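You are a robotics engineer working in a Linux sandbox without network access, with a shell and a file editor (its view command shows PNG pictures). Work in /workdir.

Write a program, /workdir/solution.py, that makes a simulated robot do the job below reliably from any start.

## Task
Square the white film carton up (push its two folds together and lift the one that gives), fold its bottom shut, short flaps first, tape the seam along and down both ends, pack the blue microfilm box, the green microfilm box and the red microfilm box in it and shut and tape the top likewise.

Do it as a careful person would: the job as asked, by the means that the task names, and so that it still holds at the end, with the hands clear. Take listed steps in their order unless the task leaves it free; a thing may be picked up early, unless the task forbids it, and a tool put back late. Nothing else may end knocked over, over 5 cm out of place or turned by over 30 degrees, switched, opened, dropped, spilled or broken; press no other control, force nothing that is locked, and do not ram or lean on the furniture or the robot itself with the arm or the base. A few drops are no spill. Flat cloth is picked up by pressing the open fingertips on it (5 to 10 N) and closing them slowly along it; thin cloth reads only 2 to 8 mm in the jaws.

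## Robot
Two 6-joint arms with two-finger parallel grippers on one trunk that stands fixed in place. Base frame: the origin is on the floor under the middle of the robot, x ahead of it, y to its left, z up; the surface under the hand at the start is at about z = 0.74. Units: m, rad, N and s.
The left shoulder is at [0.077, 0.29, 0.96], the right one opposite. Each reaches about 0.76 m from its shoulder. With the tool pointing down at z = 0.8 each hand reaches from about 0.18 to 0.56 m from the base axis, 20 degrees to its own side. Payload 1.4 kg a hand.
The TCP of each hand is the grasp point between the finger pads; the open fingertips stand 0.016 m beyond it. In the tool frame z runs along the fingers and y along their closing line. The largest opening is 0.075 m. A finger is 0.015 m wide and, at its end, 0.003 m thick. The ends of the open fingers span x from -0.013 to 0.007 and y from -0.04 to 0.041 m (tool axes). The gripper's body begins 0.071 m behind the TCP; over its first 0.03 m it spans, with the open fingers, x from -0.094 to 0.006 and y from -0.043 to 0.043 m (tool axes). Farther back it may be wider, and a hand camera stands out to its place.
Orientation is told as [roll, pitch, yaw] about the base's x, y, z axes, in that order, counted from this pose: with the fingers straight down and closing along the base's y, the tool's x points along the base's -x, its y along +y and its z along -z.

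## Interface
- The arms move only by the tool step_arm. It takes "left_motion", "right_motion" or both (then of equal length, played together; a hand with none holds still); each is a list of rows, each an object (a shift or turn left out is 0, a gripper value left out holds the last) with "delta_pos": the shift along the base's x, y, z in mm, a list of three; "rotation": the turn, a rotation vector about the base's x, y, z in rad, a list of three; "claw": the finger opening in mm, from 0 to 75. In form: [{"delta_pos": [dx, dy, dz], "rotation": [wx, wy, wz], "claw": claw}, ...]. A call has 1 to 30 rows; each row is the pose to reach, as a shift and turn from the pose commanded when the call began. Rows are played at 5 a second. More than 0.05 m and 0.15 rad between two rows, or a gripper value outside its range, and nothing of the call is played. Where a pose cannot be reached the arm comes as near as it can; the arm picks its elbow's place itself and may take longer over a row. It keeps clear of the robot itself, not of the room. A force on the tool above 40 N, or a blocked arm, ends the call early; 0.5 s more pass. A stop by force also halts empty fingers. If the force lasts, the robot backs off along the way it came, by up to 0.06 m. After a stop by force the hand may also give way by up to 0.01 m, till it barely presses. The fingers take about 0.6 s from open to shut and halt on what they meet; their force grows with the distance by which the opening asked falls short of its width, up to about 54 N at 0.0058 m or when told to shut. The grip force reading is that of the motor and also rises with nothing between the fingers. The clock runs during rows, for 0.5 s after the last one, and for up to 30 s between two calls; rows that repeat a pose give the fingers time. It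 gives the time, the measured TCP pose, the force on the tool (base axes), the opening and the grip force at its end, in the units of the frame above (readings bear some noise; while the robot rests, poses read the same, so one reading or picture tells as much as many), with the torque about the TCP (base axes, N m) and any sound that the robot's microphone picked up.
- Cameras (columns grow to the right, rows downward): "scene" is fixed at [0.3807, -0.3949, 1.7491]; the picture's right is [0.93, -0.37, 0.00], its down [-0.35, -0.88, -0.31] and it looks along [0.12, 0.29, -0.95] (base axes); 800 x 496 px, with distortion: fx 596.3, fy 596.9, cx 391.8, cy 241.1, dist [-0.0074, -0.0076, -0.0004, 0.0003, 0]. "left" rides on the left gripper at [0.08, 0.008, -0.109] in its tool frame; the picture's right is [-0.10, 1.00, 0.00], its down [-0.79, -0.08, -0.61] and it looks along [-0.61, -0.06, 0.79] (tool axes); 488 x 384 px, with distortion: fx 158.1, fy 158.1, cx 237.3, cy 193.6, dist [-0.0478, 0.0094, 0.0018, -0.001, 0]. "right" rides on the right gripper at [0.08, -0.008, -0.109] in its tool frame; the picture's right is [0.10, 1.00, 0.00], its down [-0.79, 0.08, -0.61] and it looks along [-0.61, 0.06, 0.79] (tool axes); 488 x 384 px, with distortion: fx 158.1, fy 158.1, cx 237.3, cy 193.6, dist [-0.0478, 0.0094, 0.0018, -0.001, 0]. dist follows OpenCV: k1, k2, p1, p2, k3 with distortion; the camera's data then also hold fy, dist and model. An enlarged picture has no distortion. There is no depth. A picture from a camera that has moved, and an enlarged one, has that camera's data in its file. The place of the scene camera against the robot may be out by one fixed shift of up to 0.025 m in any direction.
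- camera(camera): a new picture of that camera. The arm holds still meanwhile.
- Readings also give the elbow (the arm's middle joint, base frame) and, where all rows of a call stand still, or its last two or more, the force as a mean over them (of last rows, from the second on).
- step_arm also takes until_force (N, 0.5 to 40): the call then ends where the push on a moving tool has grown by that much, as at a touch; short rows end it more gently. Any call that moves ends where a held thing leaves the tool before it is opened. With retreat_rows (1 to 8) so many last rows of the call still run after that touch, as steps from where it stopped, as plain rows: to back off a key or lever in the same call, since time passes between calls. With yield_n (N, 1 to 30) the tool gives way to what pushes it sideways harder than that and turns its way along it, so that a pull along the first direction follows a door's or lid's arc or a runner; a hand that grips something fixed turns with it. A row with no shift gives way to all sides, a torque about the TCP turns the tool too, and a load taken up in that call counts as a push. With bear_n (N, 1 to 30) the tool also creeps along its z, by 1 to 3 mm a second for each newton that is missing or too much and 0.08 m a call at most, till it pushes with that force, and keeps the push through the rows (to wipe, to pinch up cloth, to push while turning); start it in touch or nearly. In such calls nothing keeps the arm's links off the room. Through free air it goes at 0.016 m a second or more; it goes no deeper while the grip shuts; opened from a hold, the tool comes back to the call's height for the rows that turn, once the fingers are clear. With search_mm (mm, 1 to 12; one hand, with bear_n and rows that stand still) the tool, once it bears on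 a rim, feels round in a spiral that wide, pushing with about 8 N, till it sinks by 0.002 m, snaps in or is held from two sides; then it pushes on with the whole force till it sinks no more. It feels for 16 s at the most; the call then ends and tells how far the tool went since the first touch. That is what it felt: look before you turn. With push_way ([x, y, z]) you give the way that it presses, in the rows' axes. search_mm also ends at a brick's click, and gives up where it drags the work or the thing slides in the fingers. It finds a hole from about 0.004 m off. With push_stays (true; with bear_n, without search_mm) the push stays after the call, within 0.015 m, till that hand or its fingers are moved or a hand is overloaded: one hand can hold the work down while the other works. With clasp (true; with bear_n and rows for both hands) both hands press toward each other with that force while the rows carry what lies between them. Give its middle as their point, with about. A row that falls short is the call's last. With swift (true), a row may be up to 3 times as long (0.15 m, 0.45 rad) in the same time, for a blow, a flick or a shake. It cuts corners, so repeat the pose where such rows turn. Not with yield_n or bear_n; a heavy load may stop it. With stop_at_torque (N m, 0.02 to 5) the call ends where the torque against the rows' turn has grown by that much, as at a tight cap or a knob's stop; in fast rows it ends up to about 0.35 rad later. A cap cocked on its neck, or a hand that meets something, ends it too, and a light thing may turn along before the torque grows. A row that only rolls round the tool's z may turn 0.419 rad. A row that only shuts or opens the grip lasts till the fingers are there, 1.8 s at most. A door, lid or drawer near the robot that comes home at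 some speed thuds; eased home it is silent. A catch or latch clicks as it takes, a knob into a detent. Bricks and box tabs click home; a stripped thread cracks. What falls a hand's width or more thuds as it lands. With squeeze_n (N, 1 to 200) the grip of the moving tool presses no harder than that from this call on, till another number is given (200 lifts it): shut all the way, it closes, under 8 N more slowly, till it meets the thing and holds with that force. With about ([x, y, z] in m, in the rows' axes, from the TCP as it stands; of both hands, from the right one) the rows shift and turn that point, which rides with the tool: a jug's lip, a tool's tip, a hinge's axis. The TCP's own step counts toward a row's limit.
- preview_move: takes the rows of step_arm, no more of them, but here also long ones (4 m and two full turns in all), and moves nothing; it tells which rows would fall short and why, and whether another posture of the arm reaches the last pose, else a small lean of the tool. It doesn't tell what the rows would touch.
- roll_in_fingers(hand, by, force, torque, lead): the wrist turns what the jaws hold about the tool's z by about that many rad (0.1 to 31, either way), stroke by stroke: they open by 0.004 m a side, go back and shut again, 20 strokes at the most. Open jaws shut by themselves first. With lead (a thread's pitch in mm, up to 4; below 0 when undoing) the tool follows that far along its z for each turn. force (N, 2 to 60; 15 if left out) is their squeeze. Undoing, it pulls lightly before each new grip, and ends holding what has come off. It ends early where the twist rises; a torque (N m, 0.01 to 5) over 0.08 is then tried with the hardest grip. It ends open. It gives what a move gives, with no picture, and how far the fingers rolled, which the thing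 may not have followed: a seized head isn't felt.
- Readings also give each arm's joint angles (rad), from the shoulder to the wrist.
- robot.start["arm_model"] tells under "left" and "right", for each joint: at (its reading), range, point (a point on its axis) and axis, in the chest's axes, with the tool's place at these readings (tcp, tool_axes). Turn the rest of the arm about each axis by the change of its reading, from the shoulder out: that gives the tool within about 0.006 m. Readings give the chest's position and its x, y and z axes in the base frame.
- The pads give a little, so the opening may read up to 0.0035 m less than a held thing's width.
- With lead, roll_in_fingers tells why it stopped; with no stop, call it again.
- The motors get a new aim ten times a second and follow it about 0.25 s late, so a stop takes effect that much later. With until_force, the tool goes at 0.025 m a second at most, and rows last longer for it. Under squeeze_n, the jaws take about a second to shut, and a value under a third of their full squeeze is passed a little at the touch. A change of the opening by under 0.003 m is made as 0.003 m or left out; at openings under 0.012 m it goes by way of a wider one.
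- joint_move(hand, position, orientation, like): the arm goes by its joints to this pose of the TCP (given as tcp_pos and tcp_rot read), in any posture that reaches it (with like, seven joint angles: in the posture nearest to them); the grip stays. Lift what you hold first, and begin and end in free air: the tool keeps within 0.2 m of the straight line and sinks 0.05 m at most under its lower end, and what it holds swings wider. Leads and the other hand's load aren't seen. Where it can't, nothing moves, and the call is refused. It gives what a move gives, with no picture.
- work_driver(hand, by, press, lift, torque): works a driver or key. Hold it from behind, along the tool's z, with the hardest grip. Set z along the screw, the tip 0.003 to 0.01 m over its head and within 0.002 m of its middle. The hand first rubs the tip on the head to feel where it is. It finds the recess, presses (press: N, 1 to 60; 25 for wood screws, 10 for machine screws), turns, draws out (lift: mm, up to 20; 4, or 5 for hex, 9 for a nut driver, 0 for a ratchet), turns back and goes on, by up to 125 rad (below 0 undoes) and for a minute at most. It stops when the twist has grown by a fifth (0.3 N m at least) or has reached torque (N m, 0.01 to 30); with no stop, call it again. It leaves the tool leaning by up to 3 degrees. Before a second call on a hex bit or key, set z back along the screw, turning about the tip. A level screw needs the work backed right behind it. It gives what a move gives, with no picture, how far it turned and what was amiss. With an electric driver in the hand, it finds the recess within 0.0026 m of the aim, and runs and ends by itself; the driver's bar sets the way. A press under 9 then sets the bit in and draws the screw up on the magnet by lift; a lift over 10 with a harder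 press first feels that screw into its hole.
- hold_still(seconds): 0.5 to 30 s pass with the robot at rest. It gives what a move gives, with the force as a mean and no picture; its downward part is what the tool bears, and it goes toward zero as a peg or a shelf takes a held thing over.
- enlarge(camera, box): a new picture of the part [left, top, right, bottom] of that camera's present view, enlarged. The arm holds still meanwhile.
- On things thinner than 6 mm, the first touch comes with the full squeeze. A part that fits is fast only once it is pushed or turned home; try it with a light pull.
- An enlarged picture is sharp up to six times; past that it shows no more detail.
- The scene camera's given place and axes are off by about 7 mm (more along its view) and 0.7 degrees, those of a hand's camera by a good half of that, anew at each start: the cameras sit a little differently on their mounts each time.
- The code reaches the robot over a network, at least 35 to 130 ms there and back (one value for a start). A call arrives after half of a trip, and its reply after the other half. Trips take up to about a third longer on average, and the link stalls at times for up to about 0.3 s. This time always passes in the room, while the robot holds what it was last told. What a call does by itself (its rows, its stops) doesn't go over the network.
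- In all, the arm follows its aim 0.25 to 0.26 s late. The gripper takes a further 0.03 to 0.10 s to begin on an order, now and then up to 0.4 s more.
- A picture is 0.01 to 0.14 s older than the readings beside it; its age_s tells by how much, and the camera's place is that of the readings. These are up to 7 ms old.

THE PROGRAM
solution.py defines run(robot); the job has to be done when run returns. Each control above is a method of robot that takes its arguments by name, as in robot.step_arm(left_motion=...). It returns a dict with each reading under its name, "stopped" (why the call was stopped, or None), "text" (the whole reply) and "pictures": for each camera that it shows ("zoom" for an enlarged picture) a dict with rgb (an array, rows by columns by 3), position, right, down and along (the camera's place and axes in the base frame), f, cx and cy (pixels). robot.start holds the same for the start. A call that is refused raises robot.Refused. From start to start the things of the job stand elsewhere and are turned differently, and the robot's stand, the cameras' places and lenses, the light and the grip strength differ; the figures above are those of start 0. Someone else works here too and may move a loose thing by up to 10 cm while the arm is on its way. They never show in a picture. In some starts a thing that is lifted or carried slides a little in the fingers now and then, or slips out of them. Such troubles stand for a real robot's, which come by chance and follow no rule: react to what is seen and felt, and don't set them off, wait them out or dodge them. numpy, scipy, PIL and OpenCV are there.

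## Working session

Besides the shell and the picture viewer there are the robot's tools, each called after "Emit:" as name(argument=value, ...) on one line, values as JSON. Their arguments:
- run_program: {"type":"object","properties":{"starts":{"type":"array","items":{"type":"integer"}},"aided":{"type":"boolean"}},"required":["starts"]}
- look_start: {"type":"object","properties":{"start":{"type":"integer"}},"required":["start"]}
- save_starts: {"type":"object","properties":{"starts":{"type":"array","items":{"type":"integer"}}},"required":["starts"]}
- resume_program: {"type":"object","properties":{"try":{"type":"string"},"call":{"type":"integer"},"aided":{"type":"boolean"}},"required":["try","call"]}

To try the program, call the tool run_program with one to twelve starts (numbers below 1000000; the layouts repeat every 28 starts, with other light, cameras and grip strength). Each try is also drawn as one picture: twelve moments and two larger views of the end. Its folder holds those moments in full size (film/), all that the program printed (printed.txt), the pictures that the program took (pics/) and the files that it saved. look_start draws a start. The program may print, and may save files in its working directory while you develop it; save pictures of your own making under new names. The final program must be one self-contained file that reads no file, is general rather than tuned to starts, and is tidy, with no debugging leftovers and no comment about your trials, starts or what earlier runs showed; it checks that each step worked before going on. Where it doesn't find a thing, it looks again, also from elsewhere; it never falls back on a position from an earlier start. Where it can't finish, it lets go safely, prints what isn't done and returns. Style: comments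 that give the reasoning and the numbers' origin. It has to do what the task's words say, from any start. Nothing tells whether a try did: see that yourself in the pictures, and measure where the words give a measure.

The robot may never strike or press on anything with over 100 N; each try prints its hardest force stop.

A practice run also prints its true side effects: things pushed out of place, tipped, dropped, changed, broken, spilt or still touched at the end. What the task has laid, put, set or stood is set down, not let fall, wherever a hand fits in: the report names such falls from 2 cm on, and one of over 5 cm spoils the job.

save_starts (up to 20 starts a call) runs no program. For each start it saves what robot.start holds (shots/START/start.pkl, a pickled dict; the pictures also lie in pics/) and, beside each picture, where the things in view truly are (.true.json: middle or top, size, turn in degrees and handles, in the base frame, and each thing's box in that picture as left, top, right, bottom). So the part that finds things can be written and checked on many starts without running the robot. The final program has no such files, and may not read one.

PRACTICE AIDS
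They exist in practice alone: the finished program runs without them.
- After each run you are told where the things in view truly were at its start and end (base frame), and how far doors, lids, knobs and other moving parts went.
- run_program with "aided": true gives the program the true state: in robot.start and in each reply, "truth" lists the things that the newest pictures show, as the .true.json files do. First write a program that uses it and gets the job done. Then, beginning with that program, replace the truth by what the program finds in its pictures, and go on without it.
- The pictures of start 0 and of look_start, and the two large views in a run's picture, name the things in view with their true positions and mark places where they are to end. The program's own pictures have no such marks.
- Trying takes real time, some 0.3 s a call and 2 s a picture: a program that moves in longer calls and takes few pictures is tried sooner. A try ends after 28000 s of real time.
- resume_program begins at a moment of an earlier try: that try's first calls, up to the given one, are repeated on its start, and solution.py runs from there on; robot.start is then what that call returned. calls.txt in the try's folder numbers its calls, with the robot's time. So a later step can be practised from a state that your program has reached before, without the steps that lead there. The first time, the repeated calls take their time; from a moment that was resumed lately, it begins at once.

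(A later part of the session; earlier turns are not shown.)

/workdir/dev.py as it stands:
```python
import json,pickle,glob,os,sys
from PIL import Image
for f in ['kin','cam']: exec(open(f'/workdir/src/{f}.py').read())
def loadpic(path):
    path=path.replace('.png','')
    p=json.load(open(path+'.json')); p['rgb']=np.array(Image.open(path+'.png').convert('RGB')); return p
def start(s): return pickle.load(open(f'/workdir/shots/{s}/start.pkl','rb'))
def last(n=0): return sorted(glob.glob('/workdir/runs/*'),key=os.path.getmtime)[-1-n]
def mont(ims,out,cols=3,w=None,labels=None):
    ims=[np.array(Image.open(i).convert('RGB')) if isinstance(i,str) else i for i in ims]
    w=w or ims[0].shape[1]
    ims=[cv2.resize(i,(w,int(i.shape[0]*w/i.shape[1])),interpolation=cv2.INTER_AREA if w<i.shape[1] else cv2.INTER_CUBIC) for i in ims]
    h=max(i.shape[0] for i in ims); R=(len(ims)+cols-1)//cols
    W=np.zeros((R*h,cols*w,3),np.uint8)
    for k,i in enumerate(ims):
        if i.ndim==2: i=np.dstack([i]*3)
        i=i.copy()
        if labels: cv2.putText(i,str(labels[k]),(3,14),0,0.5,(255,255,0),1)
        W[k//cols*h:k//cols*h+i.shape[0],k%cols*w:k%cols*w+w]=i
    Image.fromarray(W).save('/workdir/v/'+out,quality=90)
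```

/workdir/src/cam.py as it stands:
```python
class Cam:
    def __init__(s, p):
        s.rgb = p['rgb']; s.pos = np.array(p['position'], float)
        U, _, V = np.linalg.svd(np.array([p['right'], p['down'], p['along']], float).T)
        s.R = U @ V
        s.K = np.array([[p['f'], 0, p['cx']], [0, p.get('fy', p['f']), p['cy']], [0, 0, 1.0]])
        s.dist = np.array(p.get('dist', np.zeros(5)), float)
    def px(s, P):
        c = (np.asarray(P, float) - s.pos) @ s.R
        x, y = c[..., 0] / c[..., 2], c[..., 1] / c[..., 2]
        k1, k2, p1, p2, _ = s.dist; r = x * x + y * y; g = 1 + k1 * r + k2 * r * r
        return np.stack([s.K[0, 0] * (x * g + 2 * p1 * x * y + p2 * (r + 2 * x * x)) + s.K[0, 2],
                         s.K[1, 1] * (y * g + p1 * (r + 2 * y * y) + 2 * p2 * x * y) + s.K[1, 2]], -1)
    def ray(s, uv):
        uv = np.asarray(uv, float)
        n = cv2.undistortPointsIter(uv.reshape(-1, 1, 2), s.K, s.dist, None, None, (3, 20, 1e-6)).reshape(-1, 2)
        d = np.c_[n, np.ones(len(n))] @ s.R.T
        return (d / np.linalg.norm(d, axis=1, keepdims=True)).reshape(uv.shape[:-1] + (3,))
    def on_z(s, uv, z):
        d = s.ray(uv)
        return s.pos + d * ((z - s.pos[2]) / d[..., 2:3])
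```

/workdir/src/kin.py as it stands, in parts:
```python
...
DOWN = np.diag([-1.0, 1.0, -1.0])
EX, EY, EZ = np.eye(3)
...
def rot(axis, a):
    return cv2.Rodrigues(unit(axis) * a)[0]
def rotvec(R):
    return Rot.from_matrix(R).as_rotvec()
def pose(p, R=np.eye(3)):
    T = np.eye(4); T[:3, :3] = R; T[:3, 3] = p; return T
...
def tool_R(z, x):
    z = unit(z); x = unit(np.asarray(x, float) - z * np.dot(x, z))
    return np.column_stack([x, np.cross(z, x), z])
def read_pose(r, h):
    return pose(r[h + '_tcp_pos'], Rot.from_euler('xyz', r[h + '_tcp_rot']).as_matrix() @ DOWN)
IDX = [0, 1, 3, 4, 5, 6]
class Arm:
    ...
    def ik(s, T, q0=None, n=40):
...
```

View /workdir/v/a.jpg

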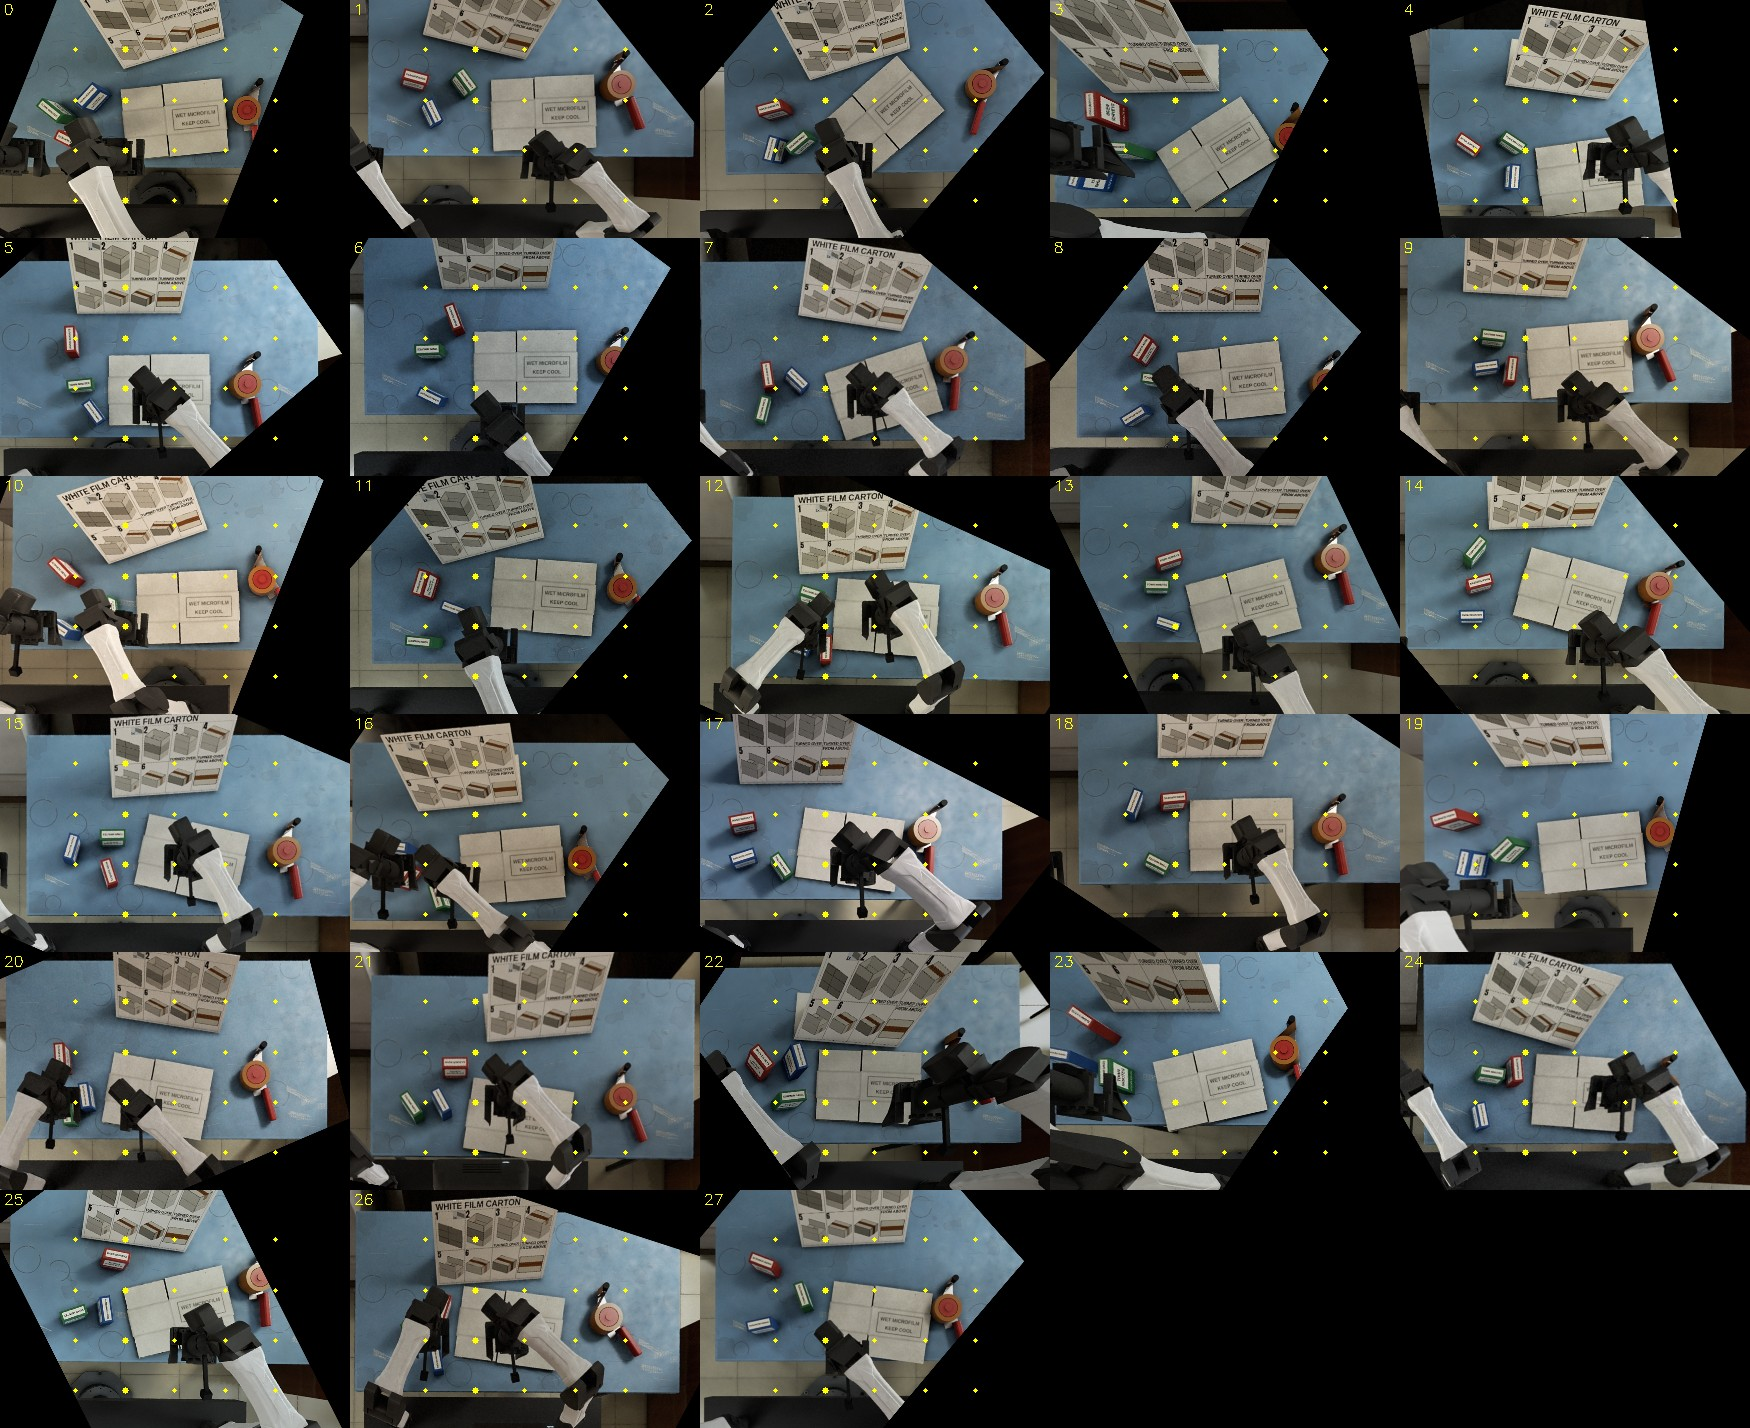

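```bash
cd /workdir; cat > src/bot.py <<'EOF'
HANDS = ('left', 'right')
def between(A, B, f):
    w = rotvec(B[:3, :3] @ A[:3, :3].T)
    return pose(A[:3, 3] + f * (B[:3, 3] - A[:3, 3]), cv2.Rodrigues(w * f)[0] @ A[:3, :3])
def gap(A, B):
    return np.linalg.norm(A[:3, 3] - B[:3, 3]), np.linalg.norm(rotvec(B[:3, :3] @ A[:3, :3].T))
class Bot:
    def __init__(s, robot, start=None):
        s.robot = robot; s.r = robot.start
        s.arm = {h: Arm(start or robot.start, h) for h in HANDS}
        s.cmd = {h: read_pose(s.r, h) for h in HANDS}
        s.truth = {}
    def at(s, h): return read_pose(s.r, h)
    def q(s, h): return np.array(s.r[h + '_joint angles'])[IDX]
    def rep(s, tag='', hands=HANDS):
        o = '%s t=%.1f' % (tag, s.r['time_s'])
        for h in hands:
            T = s.at(h)
            o += ' | %s %s d %s %s F %s w %.1f' % (h[0], T[:3, 3].round(3), ((T[:3, 3] - s.cmd[h][:3, 3]) * 1e3).round(0), np.degrees(rotvec(T[:3, :3] @ s.cmd[h][:3, :3].T)).round(0), np.round(s.r[h + '_ft_force']), s.r[h + '_width'] * 1e3)
        print(o, s.r['stopped'] or '', ' '.join(l for l in s.r['text'].split('\n') if 'reach' in l or 'sound' in l or 'heard' in l))
    def look(s, cam='scene'):
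        r = s.robot.camera(camera=cam)
        for t in r.get('truth', []): s.truth[t['name'].replace('white film ', '')] = t
        s.seen = [t['name'].replace('white film ', '') for t in r.get('truth', [])]
        return Cam(r['pictures'][cam])
    def go(s, left=None, right=None, step=0.04, turn=0.12, claw={}, hold=0, **kw):
        """left/right: a pose or a list of poses (both lists of equal length)."""
        way = {h: [s.cmd[h]] + (list(T) if isinstance(T, list) else [T]) for h, T in (('left', left), ('right', right)) if T is not None}
        for h in claw:
            if h not in way: way[h] = [s.cmd[h]] * (len(next(iter(way.values()))) if way else 2)
        rows = {h: [] for h in way}
        for k in range(len(next(iter(way.values()))) - 1):
            n = max([1] + [math.ceil(max(gap(w[k], w[k + 1])[0] / step, gap(w[k], w[k + 1])[1] / turn) - 1e-6) for w in way.values()])
            for h, w in way.items(): rows[h] += [between(w[k], w[k + 1], (i + 1) / n) for i in range(n)]
        for h in rows:
            rows[h] += [rows[h][-1]] * hold
            q = s.q(h)
            for i, T in enumerate(rows[h]):
                q, e = s.arm[h].ik(T, q)
                if e > 0.002: print('UNREACHABLE', h, i, len(rows[h]), T[:3, 3], q, e); break
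        N = len(next(iter(rows.values())))
        for a in range(0, N, 30):
            m = {}
            for h in rows:
                C = s.cmd[h]
                m[h + '_motion'] = [dict(delta_pos=((T[:3, 3] - C[:3, 3]) * 1e3).tolist(), rotation=rotvec(T[:3, :3] @ C[:3, :3].T).tolist(), **({'claw': claw[h]} if h in claw else {})) for T in rows[h][a:a + 30]]
            s.r = s.robot.step_arm(**m, **kw)
            if s.r['stopped'] or 'out of reach' in s.r['text']:
                for h in rows: s.cmd[h] = s.at(h)
                print('STOP', s.r['stopped'], [l for l in s.r['text'].split('\n') if 'reach' in l])
                return False
            for h in rows: s.cmd[h] = rows[h][a:a + 30][-1]
        return True
    def settle(s, h, T, n=2):
        for _ in range(n):
            A = s.at(h); C = s.cmd[h]
            s.go(**{h: pose(C[:3, 3] + T[:3, 3] - A[:3, 3], T[:3, :3] @ A[:3, :3].T @ C[:3, :3])})
    def state(s, tag='', cam='scene'):
        s.look(cam); o = tag
        for n in s.seen:
            t = s.truth[n]
            if 'now' in t: o += ' %s=%.0f' % (''.join(w[:2] for w in n.split()[1:]).replace('fl', ''), t['now'])
            elif n in ('carton', 'red tape gun'): o += ' %s %s y%.0f t%.0f' % (n[-3:], t['centre'], t['yaw'], t['tilt'])
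        print(o)
def tip_pose(p, R, tip=(0, 0, 0.016)):
    return pose(np.asarray(p, float) - R @ np.array(tip), R)
EOF
cat > e3.py <<'EOF'
def run(robot):
    b=Bot(robot)
    c=np.array([0.49,-0.115,0.74]); u=np.array([0,-1.,0]); v=np.array([1.,0,0])
    RL=rot(v,-0.5)@rot(EY,-0.3)@DOWN
    def RR(t): return rot(v,t)@tool_R(-EZ,-u)
    pl=c-u*0.128; pr=c+u*0.296
    TR=lambda p,t: tip_pose(p,RR(t),(0.007,0,0.016))
    b.go(left=tip_pose(pl+[0,0.02,0.2],RL),right=TR(pr+[0,0,0.14],0.1),claw={'left':0,'right':60}); b.rep()
    b.go(left=tip_pose(pl+[0,0.005,0.03],RL),right=TR(pr+[0,-0.005,0.03],0.1)); b.rep()
    b.go(left=tip_pose(pl+[0,0.005,0.002],RL),right=TR(pr+[0,-0.005,0.002],0.1),step=0.01); b.rep(); b.state()
    b.look('left'); b.look('right')
    b.go(left=tip_pose(pl+[0,-0.004,0.002],RL),right=TR(pr+[0,0.016,0.002],0.1),step=0.005); b.rep(); b.state()
    b.look('left'); b.look('right')
    hinge=c+u*0.12
    for a0,a1 in ((0,10),(10,30),(30,60),(60,90)):
        P=[TR(hinge+0.16*(u*np.cos(a)+EZ*np.sin(a))+[0,0,0.002],0.1+0.3*a) for a in np.radians(np.linspace(a0,a1,7)[1:])]
        b.go(right=P); b.rep(str(a1)); b.state()
    T=b.cmd['right'].copy(); T[:3,3]+=u*0.12
    b.go(right=T,step=0.01); b.rep('off'); b.state()
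    b.r=robot.hold_still(seconds=5); b.state()
EOF
cat src/kin.py src/cam.py src/bot.py e3.py > solution.py
```

```text
(no output)
```

Emit:
run_program(starts=[6], aided=true)

```text
start 6: the program ran to its end; ended at 25 s after 22 calls; force stops 1, the hardest at 40 N; side effects: none; picture: runs/006_start6/film.png
truly, at the start (base frame, m): white film carton middle [0.49, -0.115, 0.742], turned -90.0 degrees; blue microfilm box middle [0.371, 0.161, 0.789], turned 64.0 degrees; white film carton inside top [0.438, -0.115, 0.828], turned -90.0 degrees; green microfilm box middle [0.546, 0.168, 0.789], turned 91.0 degrees; red microfilm box middle [0.665, 0.073, 0.789], turned 20.0 degrees; white film carton left bottom flap middle [0.393, -0.08, 0.749], turned to 0.0 degrees (shut 90.0, open 0.0); white film carton front bottom flap middle [0.389, -0.115, 0.742], turned to 0.0 degrees (shut 90.0, open 0.0); white film carton back bottom flap middle [0.389, -0.285, 0.752], turned to 0.0 degrees (shut 90.0, open 0.0); white film carton left wall middle [0.49, -0.08, 0.749], turned to 2.0 degrees (shut 90.0, open 0.0); white film carton back wall middle [0.49, -0.285, 0.752], turned to 178.0 degrees (shut 90.0, open 0.0); white film carton left top flap middle [0.587, -0.08, 0.749], turned to 0.0 degrees (shut 90.0, open 0.0); white film carton front top flap middle [0.591, -0.115, 0.742], turned to 0.0 degrees (shut 90.0, open 0.0)
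truly, at the end (base frame, m): white film carton middle [0.5, -0.092, 0.742], turned -88.0 degrees; blue microfilm box middle [0.371, 0.161, 0.789], turned 64.0 degrees; white film carton inside top [0.447, -0.094, 0.828], turned -88.0 degrees; green microfilm box middle [0.546, 0.171, 0.789], turned 91.0 degrees; red microfilm box middle [0.665, 0.073, 0.789], turned 20.0 degrees; white film carton left wall middle [0.498, -0.057, 0.749], turned to 2.5 degrees (shut 90.0, open 0.0); white film carton left bottom flap middle [0.401, -0.061, 0.75], turned to -0.6 degrees (shut 90.0, open 0.0); red tape gun middle [0.474, -0.55, 0.769], turned 10.0 degrees; white film carton left top flap middle [0.596, -0.053, 0.75], turned to -0.4 degrees (shut 90.0, open 0.0); white film carton front bottom flap middle [0.398, -0.096, 0.742], turned to 0.5 degrees (shut 90.0, open 0.0); white film carton front top flap middle [0.601, -0.088, 0.742], turned to 0.7 degrees (shut 90.0, open 0.0); white film carton right wall middle [0.507, -0.297, 0.746], turned to 2.5 degrees (shut 90.0, open 0.0); white film carton right bottom flap middle [0.41, -0.301, 0.746], turned to 0.6 degrees (shut 90.0, open 0.0); white film carton right top flap middle [0.605, -0.293, 0.746], turned to 0.4 degrees (shut 90.0, open 0.0); white film carton back wall middle [0.506, -0.262, 0.753], turned to 177.5 degrees (shut 90.0, open 0.0); white film carton back bottom flap middle [0.405, -0.266, 0.753], turned to -0.3 degrees (shut 90.0, open 0.0)
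truly, parts that move: white film carton left bottom flap turns from 90 (shut) to 0 (open) degrees: 0 at the start, -0.6 to 0 on the way, -0.6 at the end; white film carton front bottom flap turns from 90 (shut) to 0 (open) degrees: 0 at the start, 0 to 0.5 on the way, 0.5 at the end; white film carton back bottom flap turns from 90 (shut) to 0 (open) degrees: 0 at the start, -0.3 to 0 on the way, -0.3 at the end; white film carton left wall turns from 90 (shut) to 0 (open) degrees: 2 at the start, 2 to 2.5 on the way, 2.5 at the end; white film carton back wall turns from 90 (shut) to 0 (open) degrees: 178 at the start, 177.5 to 178 on the way, 177.5 at the end; white film carton left top flap turns from 90 (shut) to 0 (open) degrees: 0 at the start, -0.4 to 0 on the way, -0.4 at the end; white film carton front top flap turns from 90 (shut) to 0 (open) degrees: 0 at the start, 0 to 0.7 on the way, 0.7 at the end; white film carton back top flap turns from 90 (shut) to 0 (open) degrees: 0 at the start, 0 to 0 on the way, 0 at the end
4 0.025 0.756] d [-1. -0.  1.] [-0. -0.  0.] F [0. 1. 2.] w 0.0 | r [ 0.49  -0.424  0.76 ] d [0. 0. 3.] [ 0. -0.  0.] F [-3.  2.  6.] w 59.8  
 ton [0.49, -0.115, 0.742] y-90 t0 lewa=2 gun [0.474, -0.551, 0.769] y10 t0 bawa=178 lebo=0 leto=0 bato=0 frbo=0 babo=0 frto=0
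 t=8.4 | l [0.485 0.016 0.756] d [-0. -0.  0.] [-0. -0.  0.] F [-4.  2.  2.] w 0.0 | r [ 0.49  -0.406  0.757] d [ 0. -2.  0.] [-1. -0.  0.] F [ 3. -3.  0.] w 60.1  
 ton [0.491, -0.11, 0.742] y-90 t0 lewa=2 bawa=178 lebo=0 gun [0.474, -0.55, 0.769] y10 t0 leto=0 frbo=0 bato=0 babo=0 frto=0
10 t=10.6 | l [0.486 0.017 0.755] d [ 0.  0. -0.] [-0. -0.  0.] F [-3.  2.  1.] w 0.0 | r [ 0.49  -0.406  0.782] d [-0. -4. -2.] [-1.  0.  0.] F [ 6. -3. -3.] w 60.1  
 ton [0.492, -0.11, 0.749] y-90 t3 lewa=2 bawa=178 lebo=0 gun [0.474, -0.55, 0.769] y10 t0 leto=0 frbo=0 bato=0 babo=0 frto=0
30 t=12.5 | l [0.486 0.019 0.754] d [ 1.  3. -1.] [ 0. -0.  0.] F [-2.  2.  2.] w 0.0 | r [ 0.49  -0.394  0.832] d [ -0. -10.  -3.] [-3. -0.  0.] F [-8.  1.  0.] w 60.1  
 ton [0.492, -0.105, 0.764] y-90 t11 lewa=2 lebo=0 bawa=178 leto=0 gun [0.474, -0.55, 0.769] y10 t0 frbo=0 bato=0 babo=0 frto=0
60 t=14.5 | l [0.486 0.025 0.752] d [ 1.  9. -3.] [2. 0. 1.] F [-1.  8.  5.] w 0.0 | r [ 0.498 -0.369  0.877] d [  8. -41. -15.] [-11.  -3.   1.] F [  2. -20.   7.] w 60.1  
 ton [0.495, -0.094, 0.777] y-89 t17 lewa=2 lebo=0 bawa=178 leto=0 frbo=0 bato=0 frto=0 babo=0 gun [0.474, -0.55, 0.769] y10 t0
STOP stopped in row 6 (right hand): the force on the tool passed its limit at 40 N (the readings are from after the stop); the commanded pose is now the measured one []
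90 t=16.3 | l [0.489 0.036 0.753] d [ 3. 20. -3.] [ 4. -0.  2.] F [2. 2. 2.] w 0.0 | r [ 0.507 -0.356  0.882] d [0. 0. 0.] [0. 0. 0.] F [-6.  2. -0.] w 60.1 stopped in row 6 (right hand): the force on the tool passed its limit at 40 N (the readings are from after the stop); the commanded pose is now the measured one 
 ton [0.5, -0.092, 0.742] y-88 t0 lewa=2 lebo=-1 leto=-0 bawa=178 frbo=0 frto=1 babo=-0 bato=0 gun [0.474, -0.55, 0.769] y10 t0
off t=19.4 | l [0.488 0.036 0.753] d [ 3. 20. -3.] [ 4. -0.  2.] F [-1.  2.  2.] w 0.0 | r [ 0.504 -0.47   0.884] d [-3.  6.  2.] [ 1.  0. -1.] F [-11.   7.  -1.] w 60.1  
 ton [0.5, -0.092, 0.742] y-88 t0 lewa=2 lebo=-1 gun [0.474, -0.55, 0.769] y10 t0 leto=-0 frbo=0 frto=1 bawa=178 babo=-0 bato=0
 ton [0.5, -0.092, 0.742] y-88 t0 lewa=2 lebo=-1 gun [0.474, -0.55, 0.769] y10 t0 leto=-0 frbo=0 frto=1 bawa=178 babo=-0 bato=0
```

```bash
cd /workdir; python3 - <<'EOF'
exec(open('/workdir/dev.py').read())
d=last()+'/pics/'
f=sorted(glob.glob(d+'*.png')); print([os.path.basename(x) for x in f])
mont([d+x+'.png' for x in ['008_scene','009_left','010_right','016_scene']],'a.jpg',2,700)
EOF
```

```text
['000_left.png', '000_right.png', '000_scene.png', '005_scene.png', '006_left.png', '007_right.png', '009_scene.png', '010_left.png', '011_right.png', '013_scene.png', '015_scene.png', '017_scene.png', '019_scene.png', '021_scene.png', '024_scene.png']Traceback (most recent call last):
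  File "<stdin>", line 4, in <module>
  File "<string>", line 10, in mont
    fp = builtins.open(filename, "rb")
FileNotFoundError: [Errno 2] No such file or directory: '/workdir/runs/006_start6/pics/008_scene.png'
```

View /workdir/v/a.jpg

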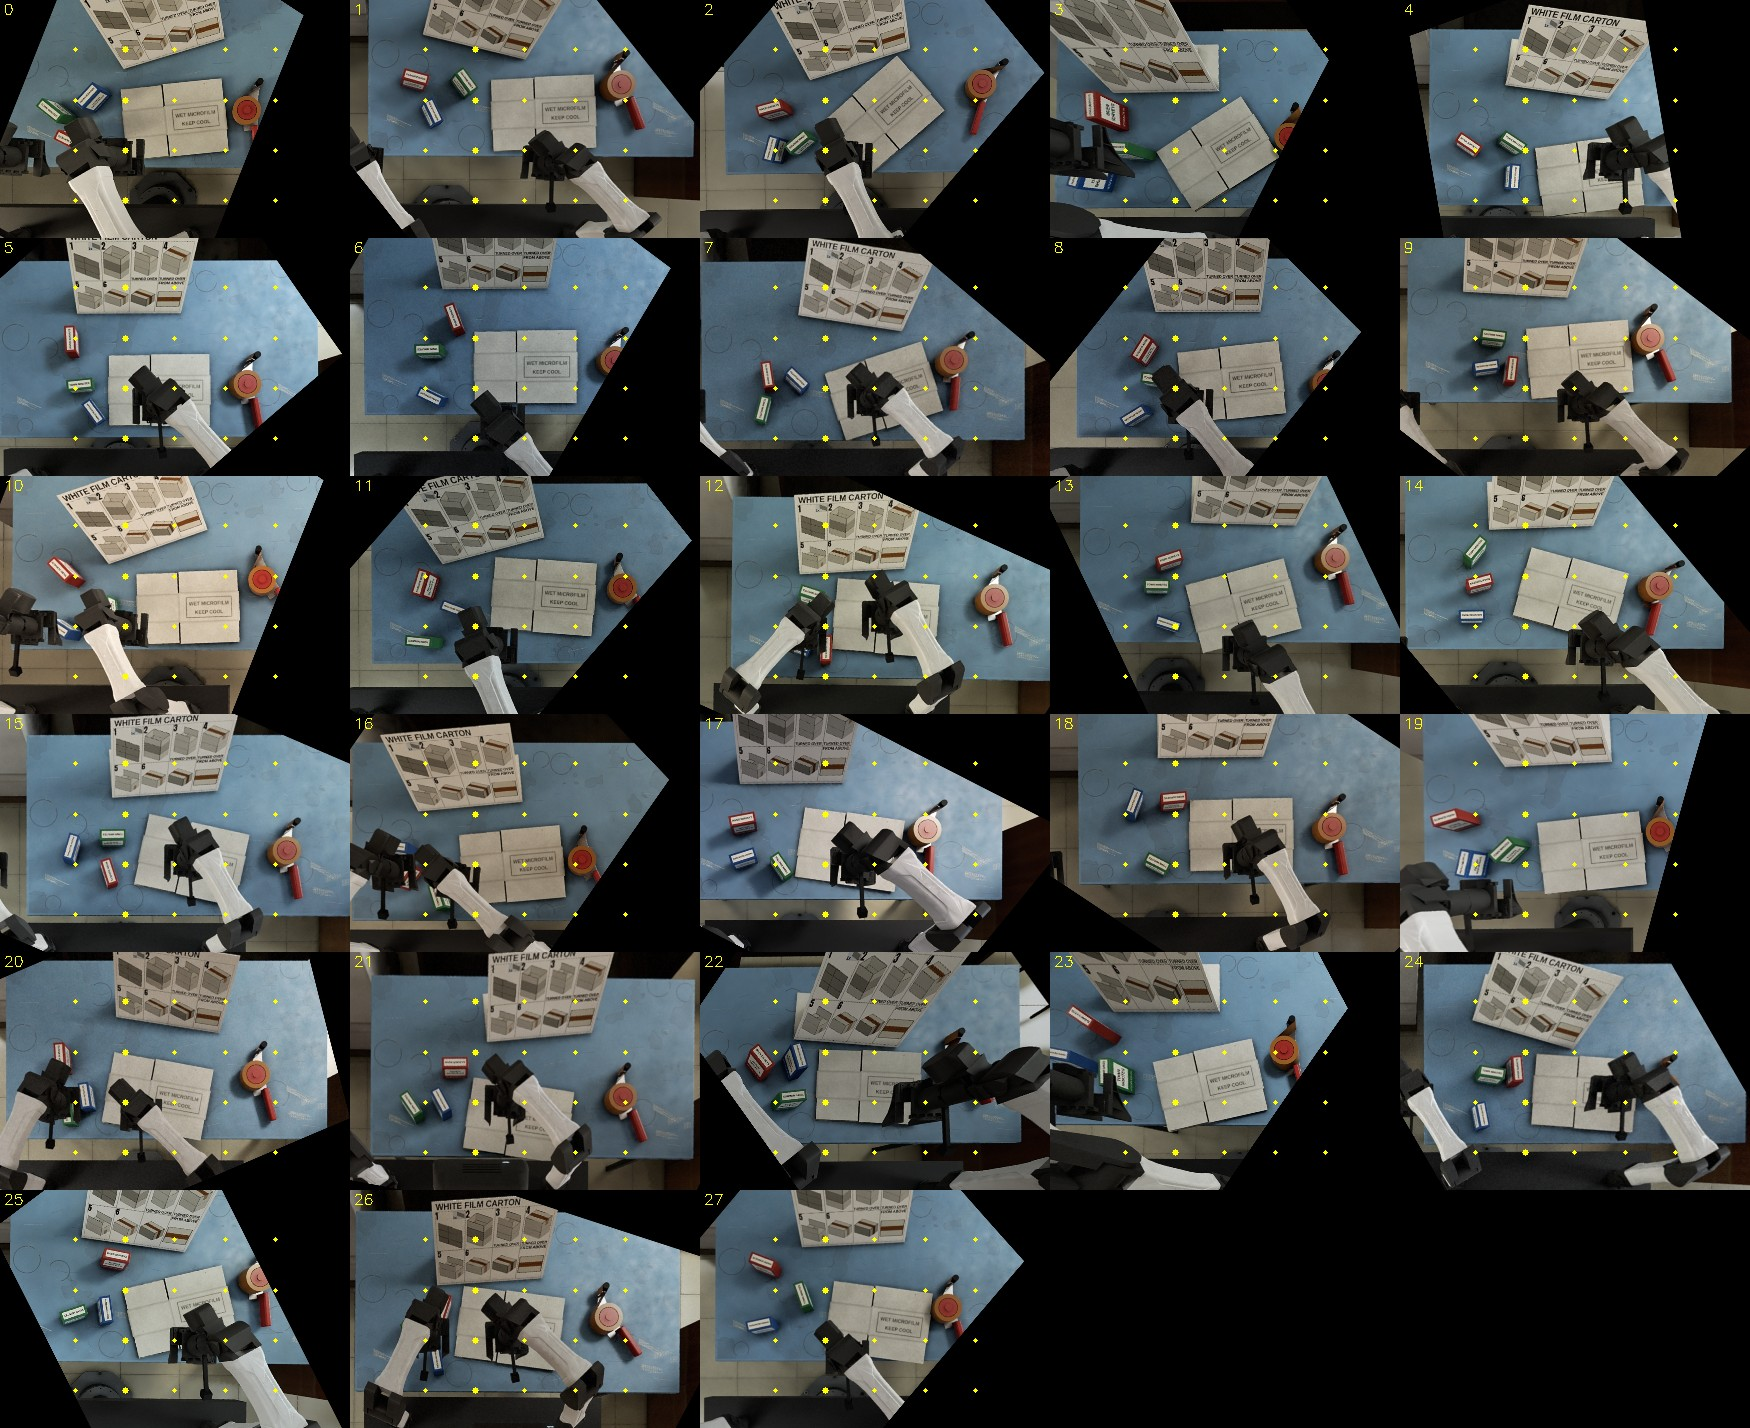

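```bash
cd /workdir; cat > sh.py <<'EOF'
# usage: sh.py [-r run] [-c cols] [-w width] [-b l,t,r,b] items...   item: call number, or glob word such as scene
import os
if os.path.exists('/workdir/v/a.jpg'): os.remove('/workdir/v/a.jpg')
exec(open('/workdir/dev.py').read())
import argparse
p=argparse.ArgumentParser(); p.add_argument('-r'); p.add_argument('-c',type=int,default=2); p.add_argument('-w',type=int,default=600); p.add_argument('-b'); p.add_argument('-n',type=int); p.add_argument('items',nargs='*')
a=p.parse_args()
d=glob.glob('/workdir/runs/%03d_*'%int(a.r))[0] if a.r else last()
F=[]
key=lambda f:int(os.path.basename(f).split('_')[0])
for i in a.items:
    if i.isdigit(): F+=glob.glob(d+'/pics/%03d_*.png'%int(i))
    elif i=='film': F+=sorted(glob.glob(d+'/film/*.png'))
    else: F+=[f for f in sorted(glob.glob(d+'/pics/*%s*.png'%i),key=key) if key(f)]
if a.n: F=F[-a.n:]
ims=[]
for f in F:
    im=np.array(Image.open(f).convert('RGB'))
    if a.b and ('scene' in f or 'film' in f):
        l,t,r,b=map(int,a.b.split(',')); im=im[t:b,l:r]
    ims.append(im)
mont(ims,'a.jpg',a.c,a.w,[os.path.basename(f)[:-4] for f in F]); print(d,len(F))
EOF
python3 sh.py -b 200,150,700,496 9 10 11 17
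```

```text
/workdir/runs/006_start6 4
```

View /workdir/v/a.jpg

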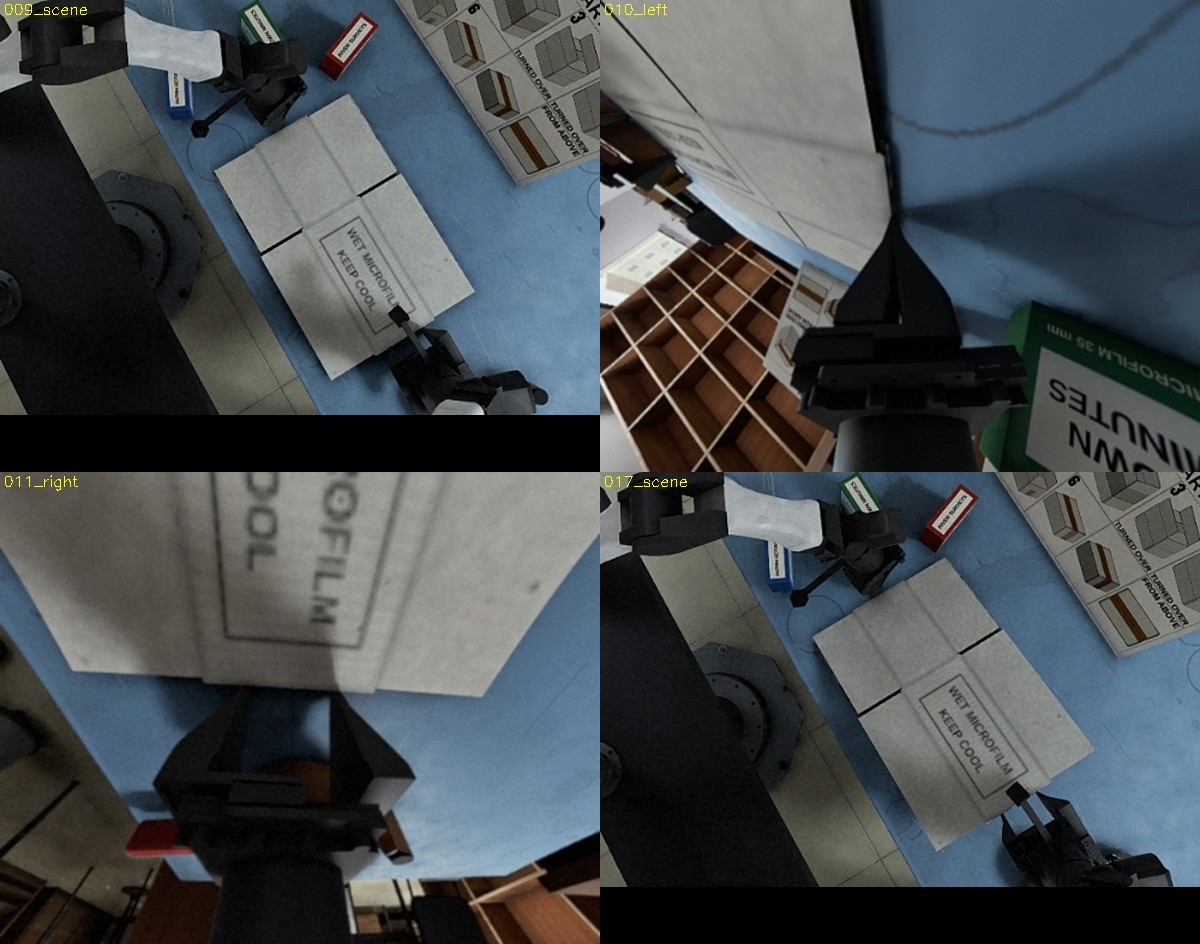

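```bash
cd /workdir; sed -i "s/ %s=%.0f'/ %s=%.1f'/" src/bot.py; cat > e3.py <<'EOF'
def run(robot):
    b=Bot(robot)
    c=np.array([0.49,-0.115,0.74]); u=np.array([0,-1.,0]); v=np.array([1.,0,0])
    RL=rot(v,-0.5)@rot(EY,-0.3)@DOWN
    def RR(t): return rot(v,t)@tool_R(-EZ,-u)
    pl=c-u*0.128; pr=c+u*0.296
    TR=lambda p,t: tip_pose(p,RR(t),(0.007,0,0.016))
    b.go(right=pose([0.30,-0.38,0.85],rot(EY,-0.2)@DOWN)); b.rep()
    C=b.look('right'); u0=C.px([0.35,-0.40,0.745]); print(u0)
    robot.enlarge(camera='right',box=[u0[0]-40,u0[1]-40,u0[0]+60,u0[1]+40])
    b.go(left=tip_pose(pl+[0,0.02,0.2],RL),right=TR(pr+[0,0,0.14],0.1),claw={'left':0,'right':60}); b.rep()
    b.go(left=tip_pose(pl+[0,0.005,0.03],RL),right=TR(pr+[0,-0.005,0.03],0.1)); b.rep()
    b.go(left=tip_pose(pl+[0,0.005,0.002],RL),right=TR(pr+[0,-0.005,0.002],0.1),step=0.01); b.rep(); b.state()
    for k in range(1,9):
        b.go(left=tip_pose(pl+[0,-0.004*k,0.002],RL),right=TR(pr+[0,0.008*k,0.002],0.1+0.03*k),step=0.004,hold=8); b.rep(); b.state()
        if b.r['stopped'] or b.truth['carton left wall']['now']>10: break
    b.look('left'); b.look('right')
EOF
cat src/kin.py src/cam.py src/bot.py e3.py > solution.py
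```

```text
(no output)
```

Emit:
run_program(starts=[6], aided=true)

```text
start 6: the program ran to its end; ended at 32 s after 25 calls; force stops 0; side effects: film carton is still touched; film carton left is still touched; film carton right is still touched; film tape gun is still touched; picture: runs/007_start6/film.png
truly, at the start (base frame, m): white film carton middle [0.49, -0.115, 0.742], turned -90.0 degrees; blue microfilm box middle [0.371, 0.161, 0.789], turned 64.0 degrees; white film carton inside top [0.438, -0.115, 0.828], turned -90.0 degrees; green microfilm box middle [0.546, 0.168, 0.789], turned 91.0 degrees; red microfilm box middle [0.665, 0.073, 0.789], turned 20.0 degrees; white film carton left bottom flap middle [0.393, -0.08, 0.749], turned to 0.0 degrees (shut 90.0, open 0.0); white film carton front bottom flap middle [0.389, -0.115, 0.742], turned to 0.0 degrees (shut 90.0, open 0.0); white film carton back bottom flap middle [0.389, -0.285, 0.752], turned to 0.0 degrees (shut 90.0, open 0.0); white film carton left wall middle [0.49, -0.08, 0.749], turned to 2.0 degrees (shut 90.0, open 0.0); white film carton back wall middle [0.49, -0.285, 0.752], turned to 178.0 degrees (shut 90.0, open 0.0); white film carton left top flap middle [0.587, -0.08, 0.749], turned to 0.0 degrees (shut 90.0, open 0.0); white film carton front top flap middle [0.591, -0.115, 0.742], turned to 0.0 degrees (shut 90.0, open 0.0)
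truly, at the end (base frame, m): white film carton middle [0.493, -0.111, 0.742], turned -90.0 degrees; blue microfilm box middle [0.371, 0.161, 0.789], turned 64.0 degrees; white film carton inside top [0.44, -0.111, 0.828], turned -90.0 degrees; green microfilm box middle [0.546, 0.168, 0.789], turned 91.0 degrees; red microfilm box middle [0.665, 0.073, 0.789], turned 20.0 degrees; white film carton left wall middle [0.493, -0.076, 0.749], turned to 2.0 degrees (shut 90.0, open 0.0); white film carton back wall middle [0.491, -0.281, 0.752], turned to 178.0 degrees (shut 90.0, open 0.0); white film carton left bottom flap middle [0.395, -0.075, 0.749], turned to 0.0 degrees (shut 90.0, open 0.0); red tape gun middle [0.474, -0.55, 0.77], turned 9.0 degrees; white film carton right bottom flap middle [0.394, -0.316, 0.745], turned to -0.0 degrees (shut 90.0, open 0.0); white film carton left top flap middle [0.59, -0.077, 0.749], turned to 0.0 degrees (shut 90.0, open 0.0); white film carton front bottom flap middle [0.391, -0.111, 0.742], turned to 0.0 degrees (shut 90.0, open 0.0); white film carton back top flap middle [0.593, -0.282, 0.752], turned to 0.0 degrees (shut 90.0, open 0.0); white film carton back bottom flap middle [0.39, -0.28, 0.752], turned to 0.0 degrees (shut 90.0, open 0.0); white film carton front top flap middle [0.594, -0.112, 0.742], turned to 0.0 degrees (shut 90.0, open 0.0); leaflet middle [0.899, -0.08, 0.873], turned -90.0 degrees
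truly, parts that move: white film carton left bottom flap turns from 90 (shut) to 0 (open) degrees: 0 at the start, 0 to 0 on the way, 0 at the end; white film carton front bottom flap turns from 90 (shut) to 0 (open) degrees: 0 at the start, 0 to 0 on the way, 0 at the end; white film carton back bottom flap turns from 90 (shut) to 0 (open) degrees: 0 at the start, 0 to 0 on the way, 0 at the end; white film carton left wall turns from 90 (shut) to 0 (open) degrees: 2 at the start, 2 to 2 on the way, 2 at the end; white film carton back wall turns from 90 (shut) to 0 (open) degrees: 178 at the start, 178 to 178 on the way, 178 at the end; white film carton left top flap turns from 90 (shut) to 0 (open) degrees: 0 at the start, 0 to 0 on the way, 0 at the end; white film carton front top flap turns from 90 (shut) to 0 (open) degrees: 0 at the start, 0 to 0 on the way, 0 at the end; white film carton back top flap turns from 90 (shut) to 0 (open) degrees: 0 at the start, 0 to 0 on the way, 0 at the end
F [-2.  2.  1.] w 0.0 | r [ 0.491 -0.413  0.759] d [ 1. -1.  2.] [-0. -0.  0.] F [ 0. -0.  2.] w 60.1  
 ton [0.49, -0.115, 0.742] y-90 t0 lewa=2.0 gun [0.474, -0.55, 0.77] y10 t2 bawa=178.0 lebo=0.0 ribo=-0.0 leto=0.0 bato=0.0 frbo=0.0 babo=0.0 frto=0.0
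 t=14.8 | l [0.486 0.013 0.755] d [ 0.  1. -0.] [ 0. -0. -0.] F [-3.  3.  1.] w 0.0 | r [ 0.491 -0.408  0.757] d [ 1. -4.  1.] [-1. -0.  0.] F [ 3. -3.  2.] w 60.1  
 ton [0.491, -0.112, 0.742] y-90 t0 lewa=2.0 bawa=178.0 gun [0.474, -0.548, 0.771] y10 t5 lebo=0.0 ribo=-0.0 leto=0.0 frbo=0.0 bato=0.0 babo=0.0 frto=0.0
 t=17.5 | l [0.486 0.013 0.754] d [ 1.  4. -1.] [ 1. -0.  0.] F [-3.  6.  2.] w 0.0 | r [ 0.49  -0.406  0.757] d [  1. -10.   1.] [-2. -0.  1.] F [ 0. -5.  5.] w 59.8  
 ton [0.492, -0.112, 0.742] y-90 t0 lewa=2.0 bawa=178.0 lebo=0.0 gun [0.474, -0.548, 0.771] y10 t5 ribo=-0.0 leto=0.0 frbo=0.0 bato=0.0 babo=0.0 frto=0.0
 t=20.3 | l [0.486 0.012 0.754] d [ 1.  8. -1.] [2. 0. 0.] F [-2.  7.  5.] w 0.0 | r [ 0.491 -0.405  0.757] d [  1. -16.   1.] [-4. -0.  1.] F [-4. -6.  8.] w 60.1  
 ton [0.492, -0.111, 0.742] y-90 t0 lewa=2.0 bawa=178.0 lebo=0.0 gun [0.474, -0.548, 0.771] y9 t4 ribo=-0.0 leto=0.0 frbo=0.0 bato=0.0 babo=0.0 frto=0.0
 t=23.0 | l [0.486 0.012 0.754] d [ 1. 11. -1.] [3. 0. 0.] F [-4. 10.  8.] w 0.0 | r [ 0.491 -0.404  0.756] d [  1. -22.   0.] [-6. -0.  1.] F [-6. -8. 12.] w 60.1  
 ton [0.492, -0.111, 0.742] y-90 t0 lewa=2.0 bawa=178.0 lebo=0.0 gun [0.474, -0.549, 0.77] y9 t3 ribo=-0.0 leto=0.0 frbo=0.0 bato=0.0 babo=0.0 frto=0.0
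 t=25.8 | l [0.486 0.011 0.754] d [ 1. 15. -2.] [3. 0. 0.] F [-4. 12. 10.] w 0.0 | r [ 0.491 -0.403  0.756] d [  1. -29.   0.] [-7. -0.  1.] F [ -1. -14.  15.] w 60.1  
 ton [0.492, -0.111, 0.742] y-90 t0 lewa=2.0 bawa=178.0 lebo=0.0 gun [0.474, -0.549, 0.77] y9 t2 ribo=-0.0 leto=0.0 frbo=0.0 bato=0.0 babo=0.0 frto=0.0
 t=28.5 | l [0.486 0.011 0.754] d [ 0. 18. -2.] [4. 1. 1.] F [-5. 15. 12.] w 0.0 | r [ 0.491 -0.402  0.755] d [  1. -35.  -0.] [-9. -0.  1.] F [ -2. -17.  19.] w 60.1  
 ton [0.492, -0.111, 0.742] y-90 t0 lewa=2.0 bawa=178.0 lebo=0.0 gun [0.474, -0.549, 0.77] y9 t2 ribo=-0.0 leto=0.0 frbo=0.0 bato=0.0 babo=0.0 frto=0.0
 t=31.5 | l [0.486 0.01  0.754] d [ 0. 22. -2.] [5. 1. 1.] F [-5. 16. 14.] w 0.0 | r [ 0.49  -0.4    0.754] d [ -1. -41.  -1.] [-10.   0.   1.] F [ -2. -21.  22.] w 60.1  
 ton [0.493, -0.111, 0.742] y-90 t0 lewa=2.0 bawa=178.0 lebo=0.0 gun [0.474, -0.55, 0.77] y9 t2 ribo=-0.0 leto=0.0 frbo=0.0 bato=0.0 babo=0.0 frto=0.0
```

```bash
cd /workdir; python3 sh.py -c 2 -w 700 zoom right
```

```text
/workdir/runs/007_start6 3
```

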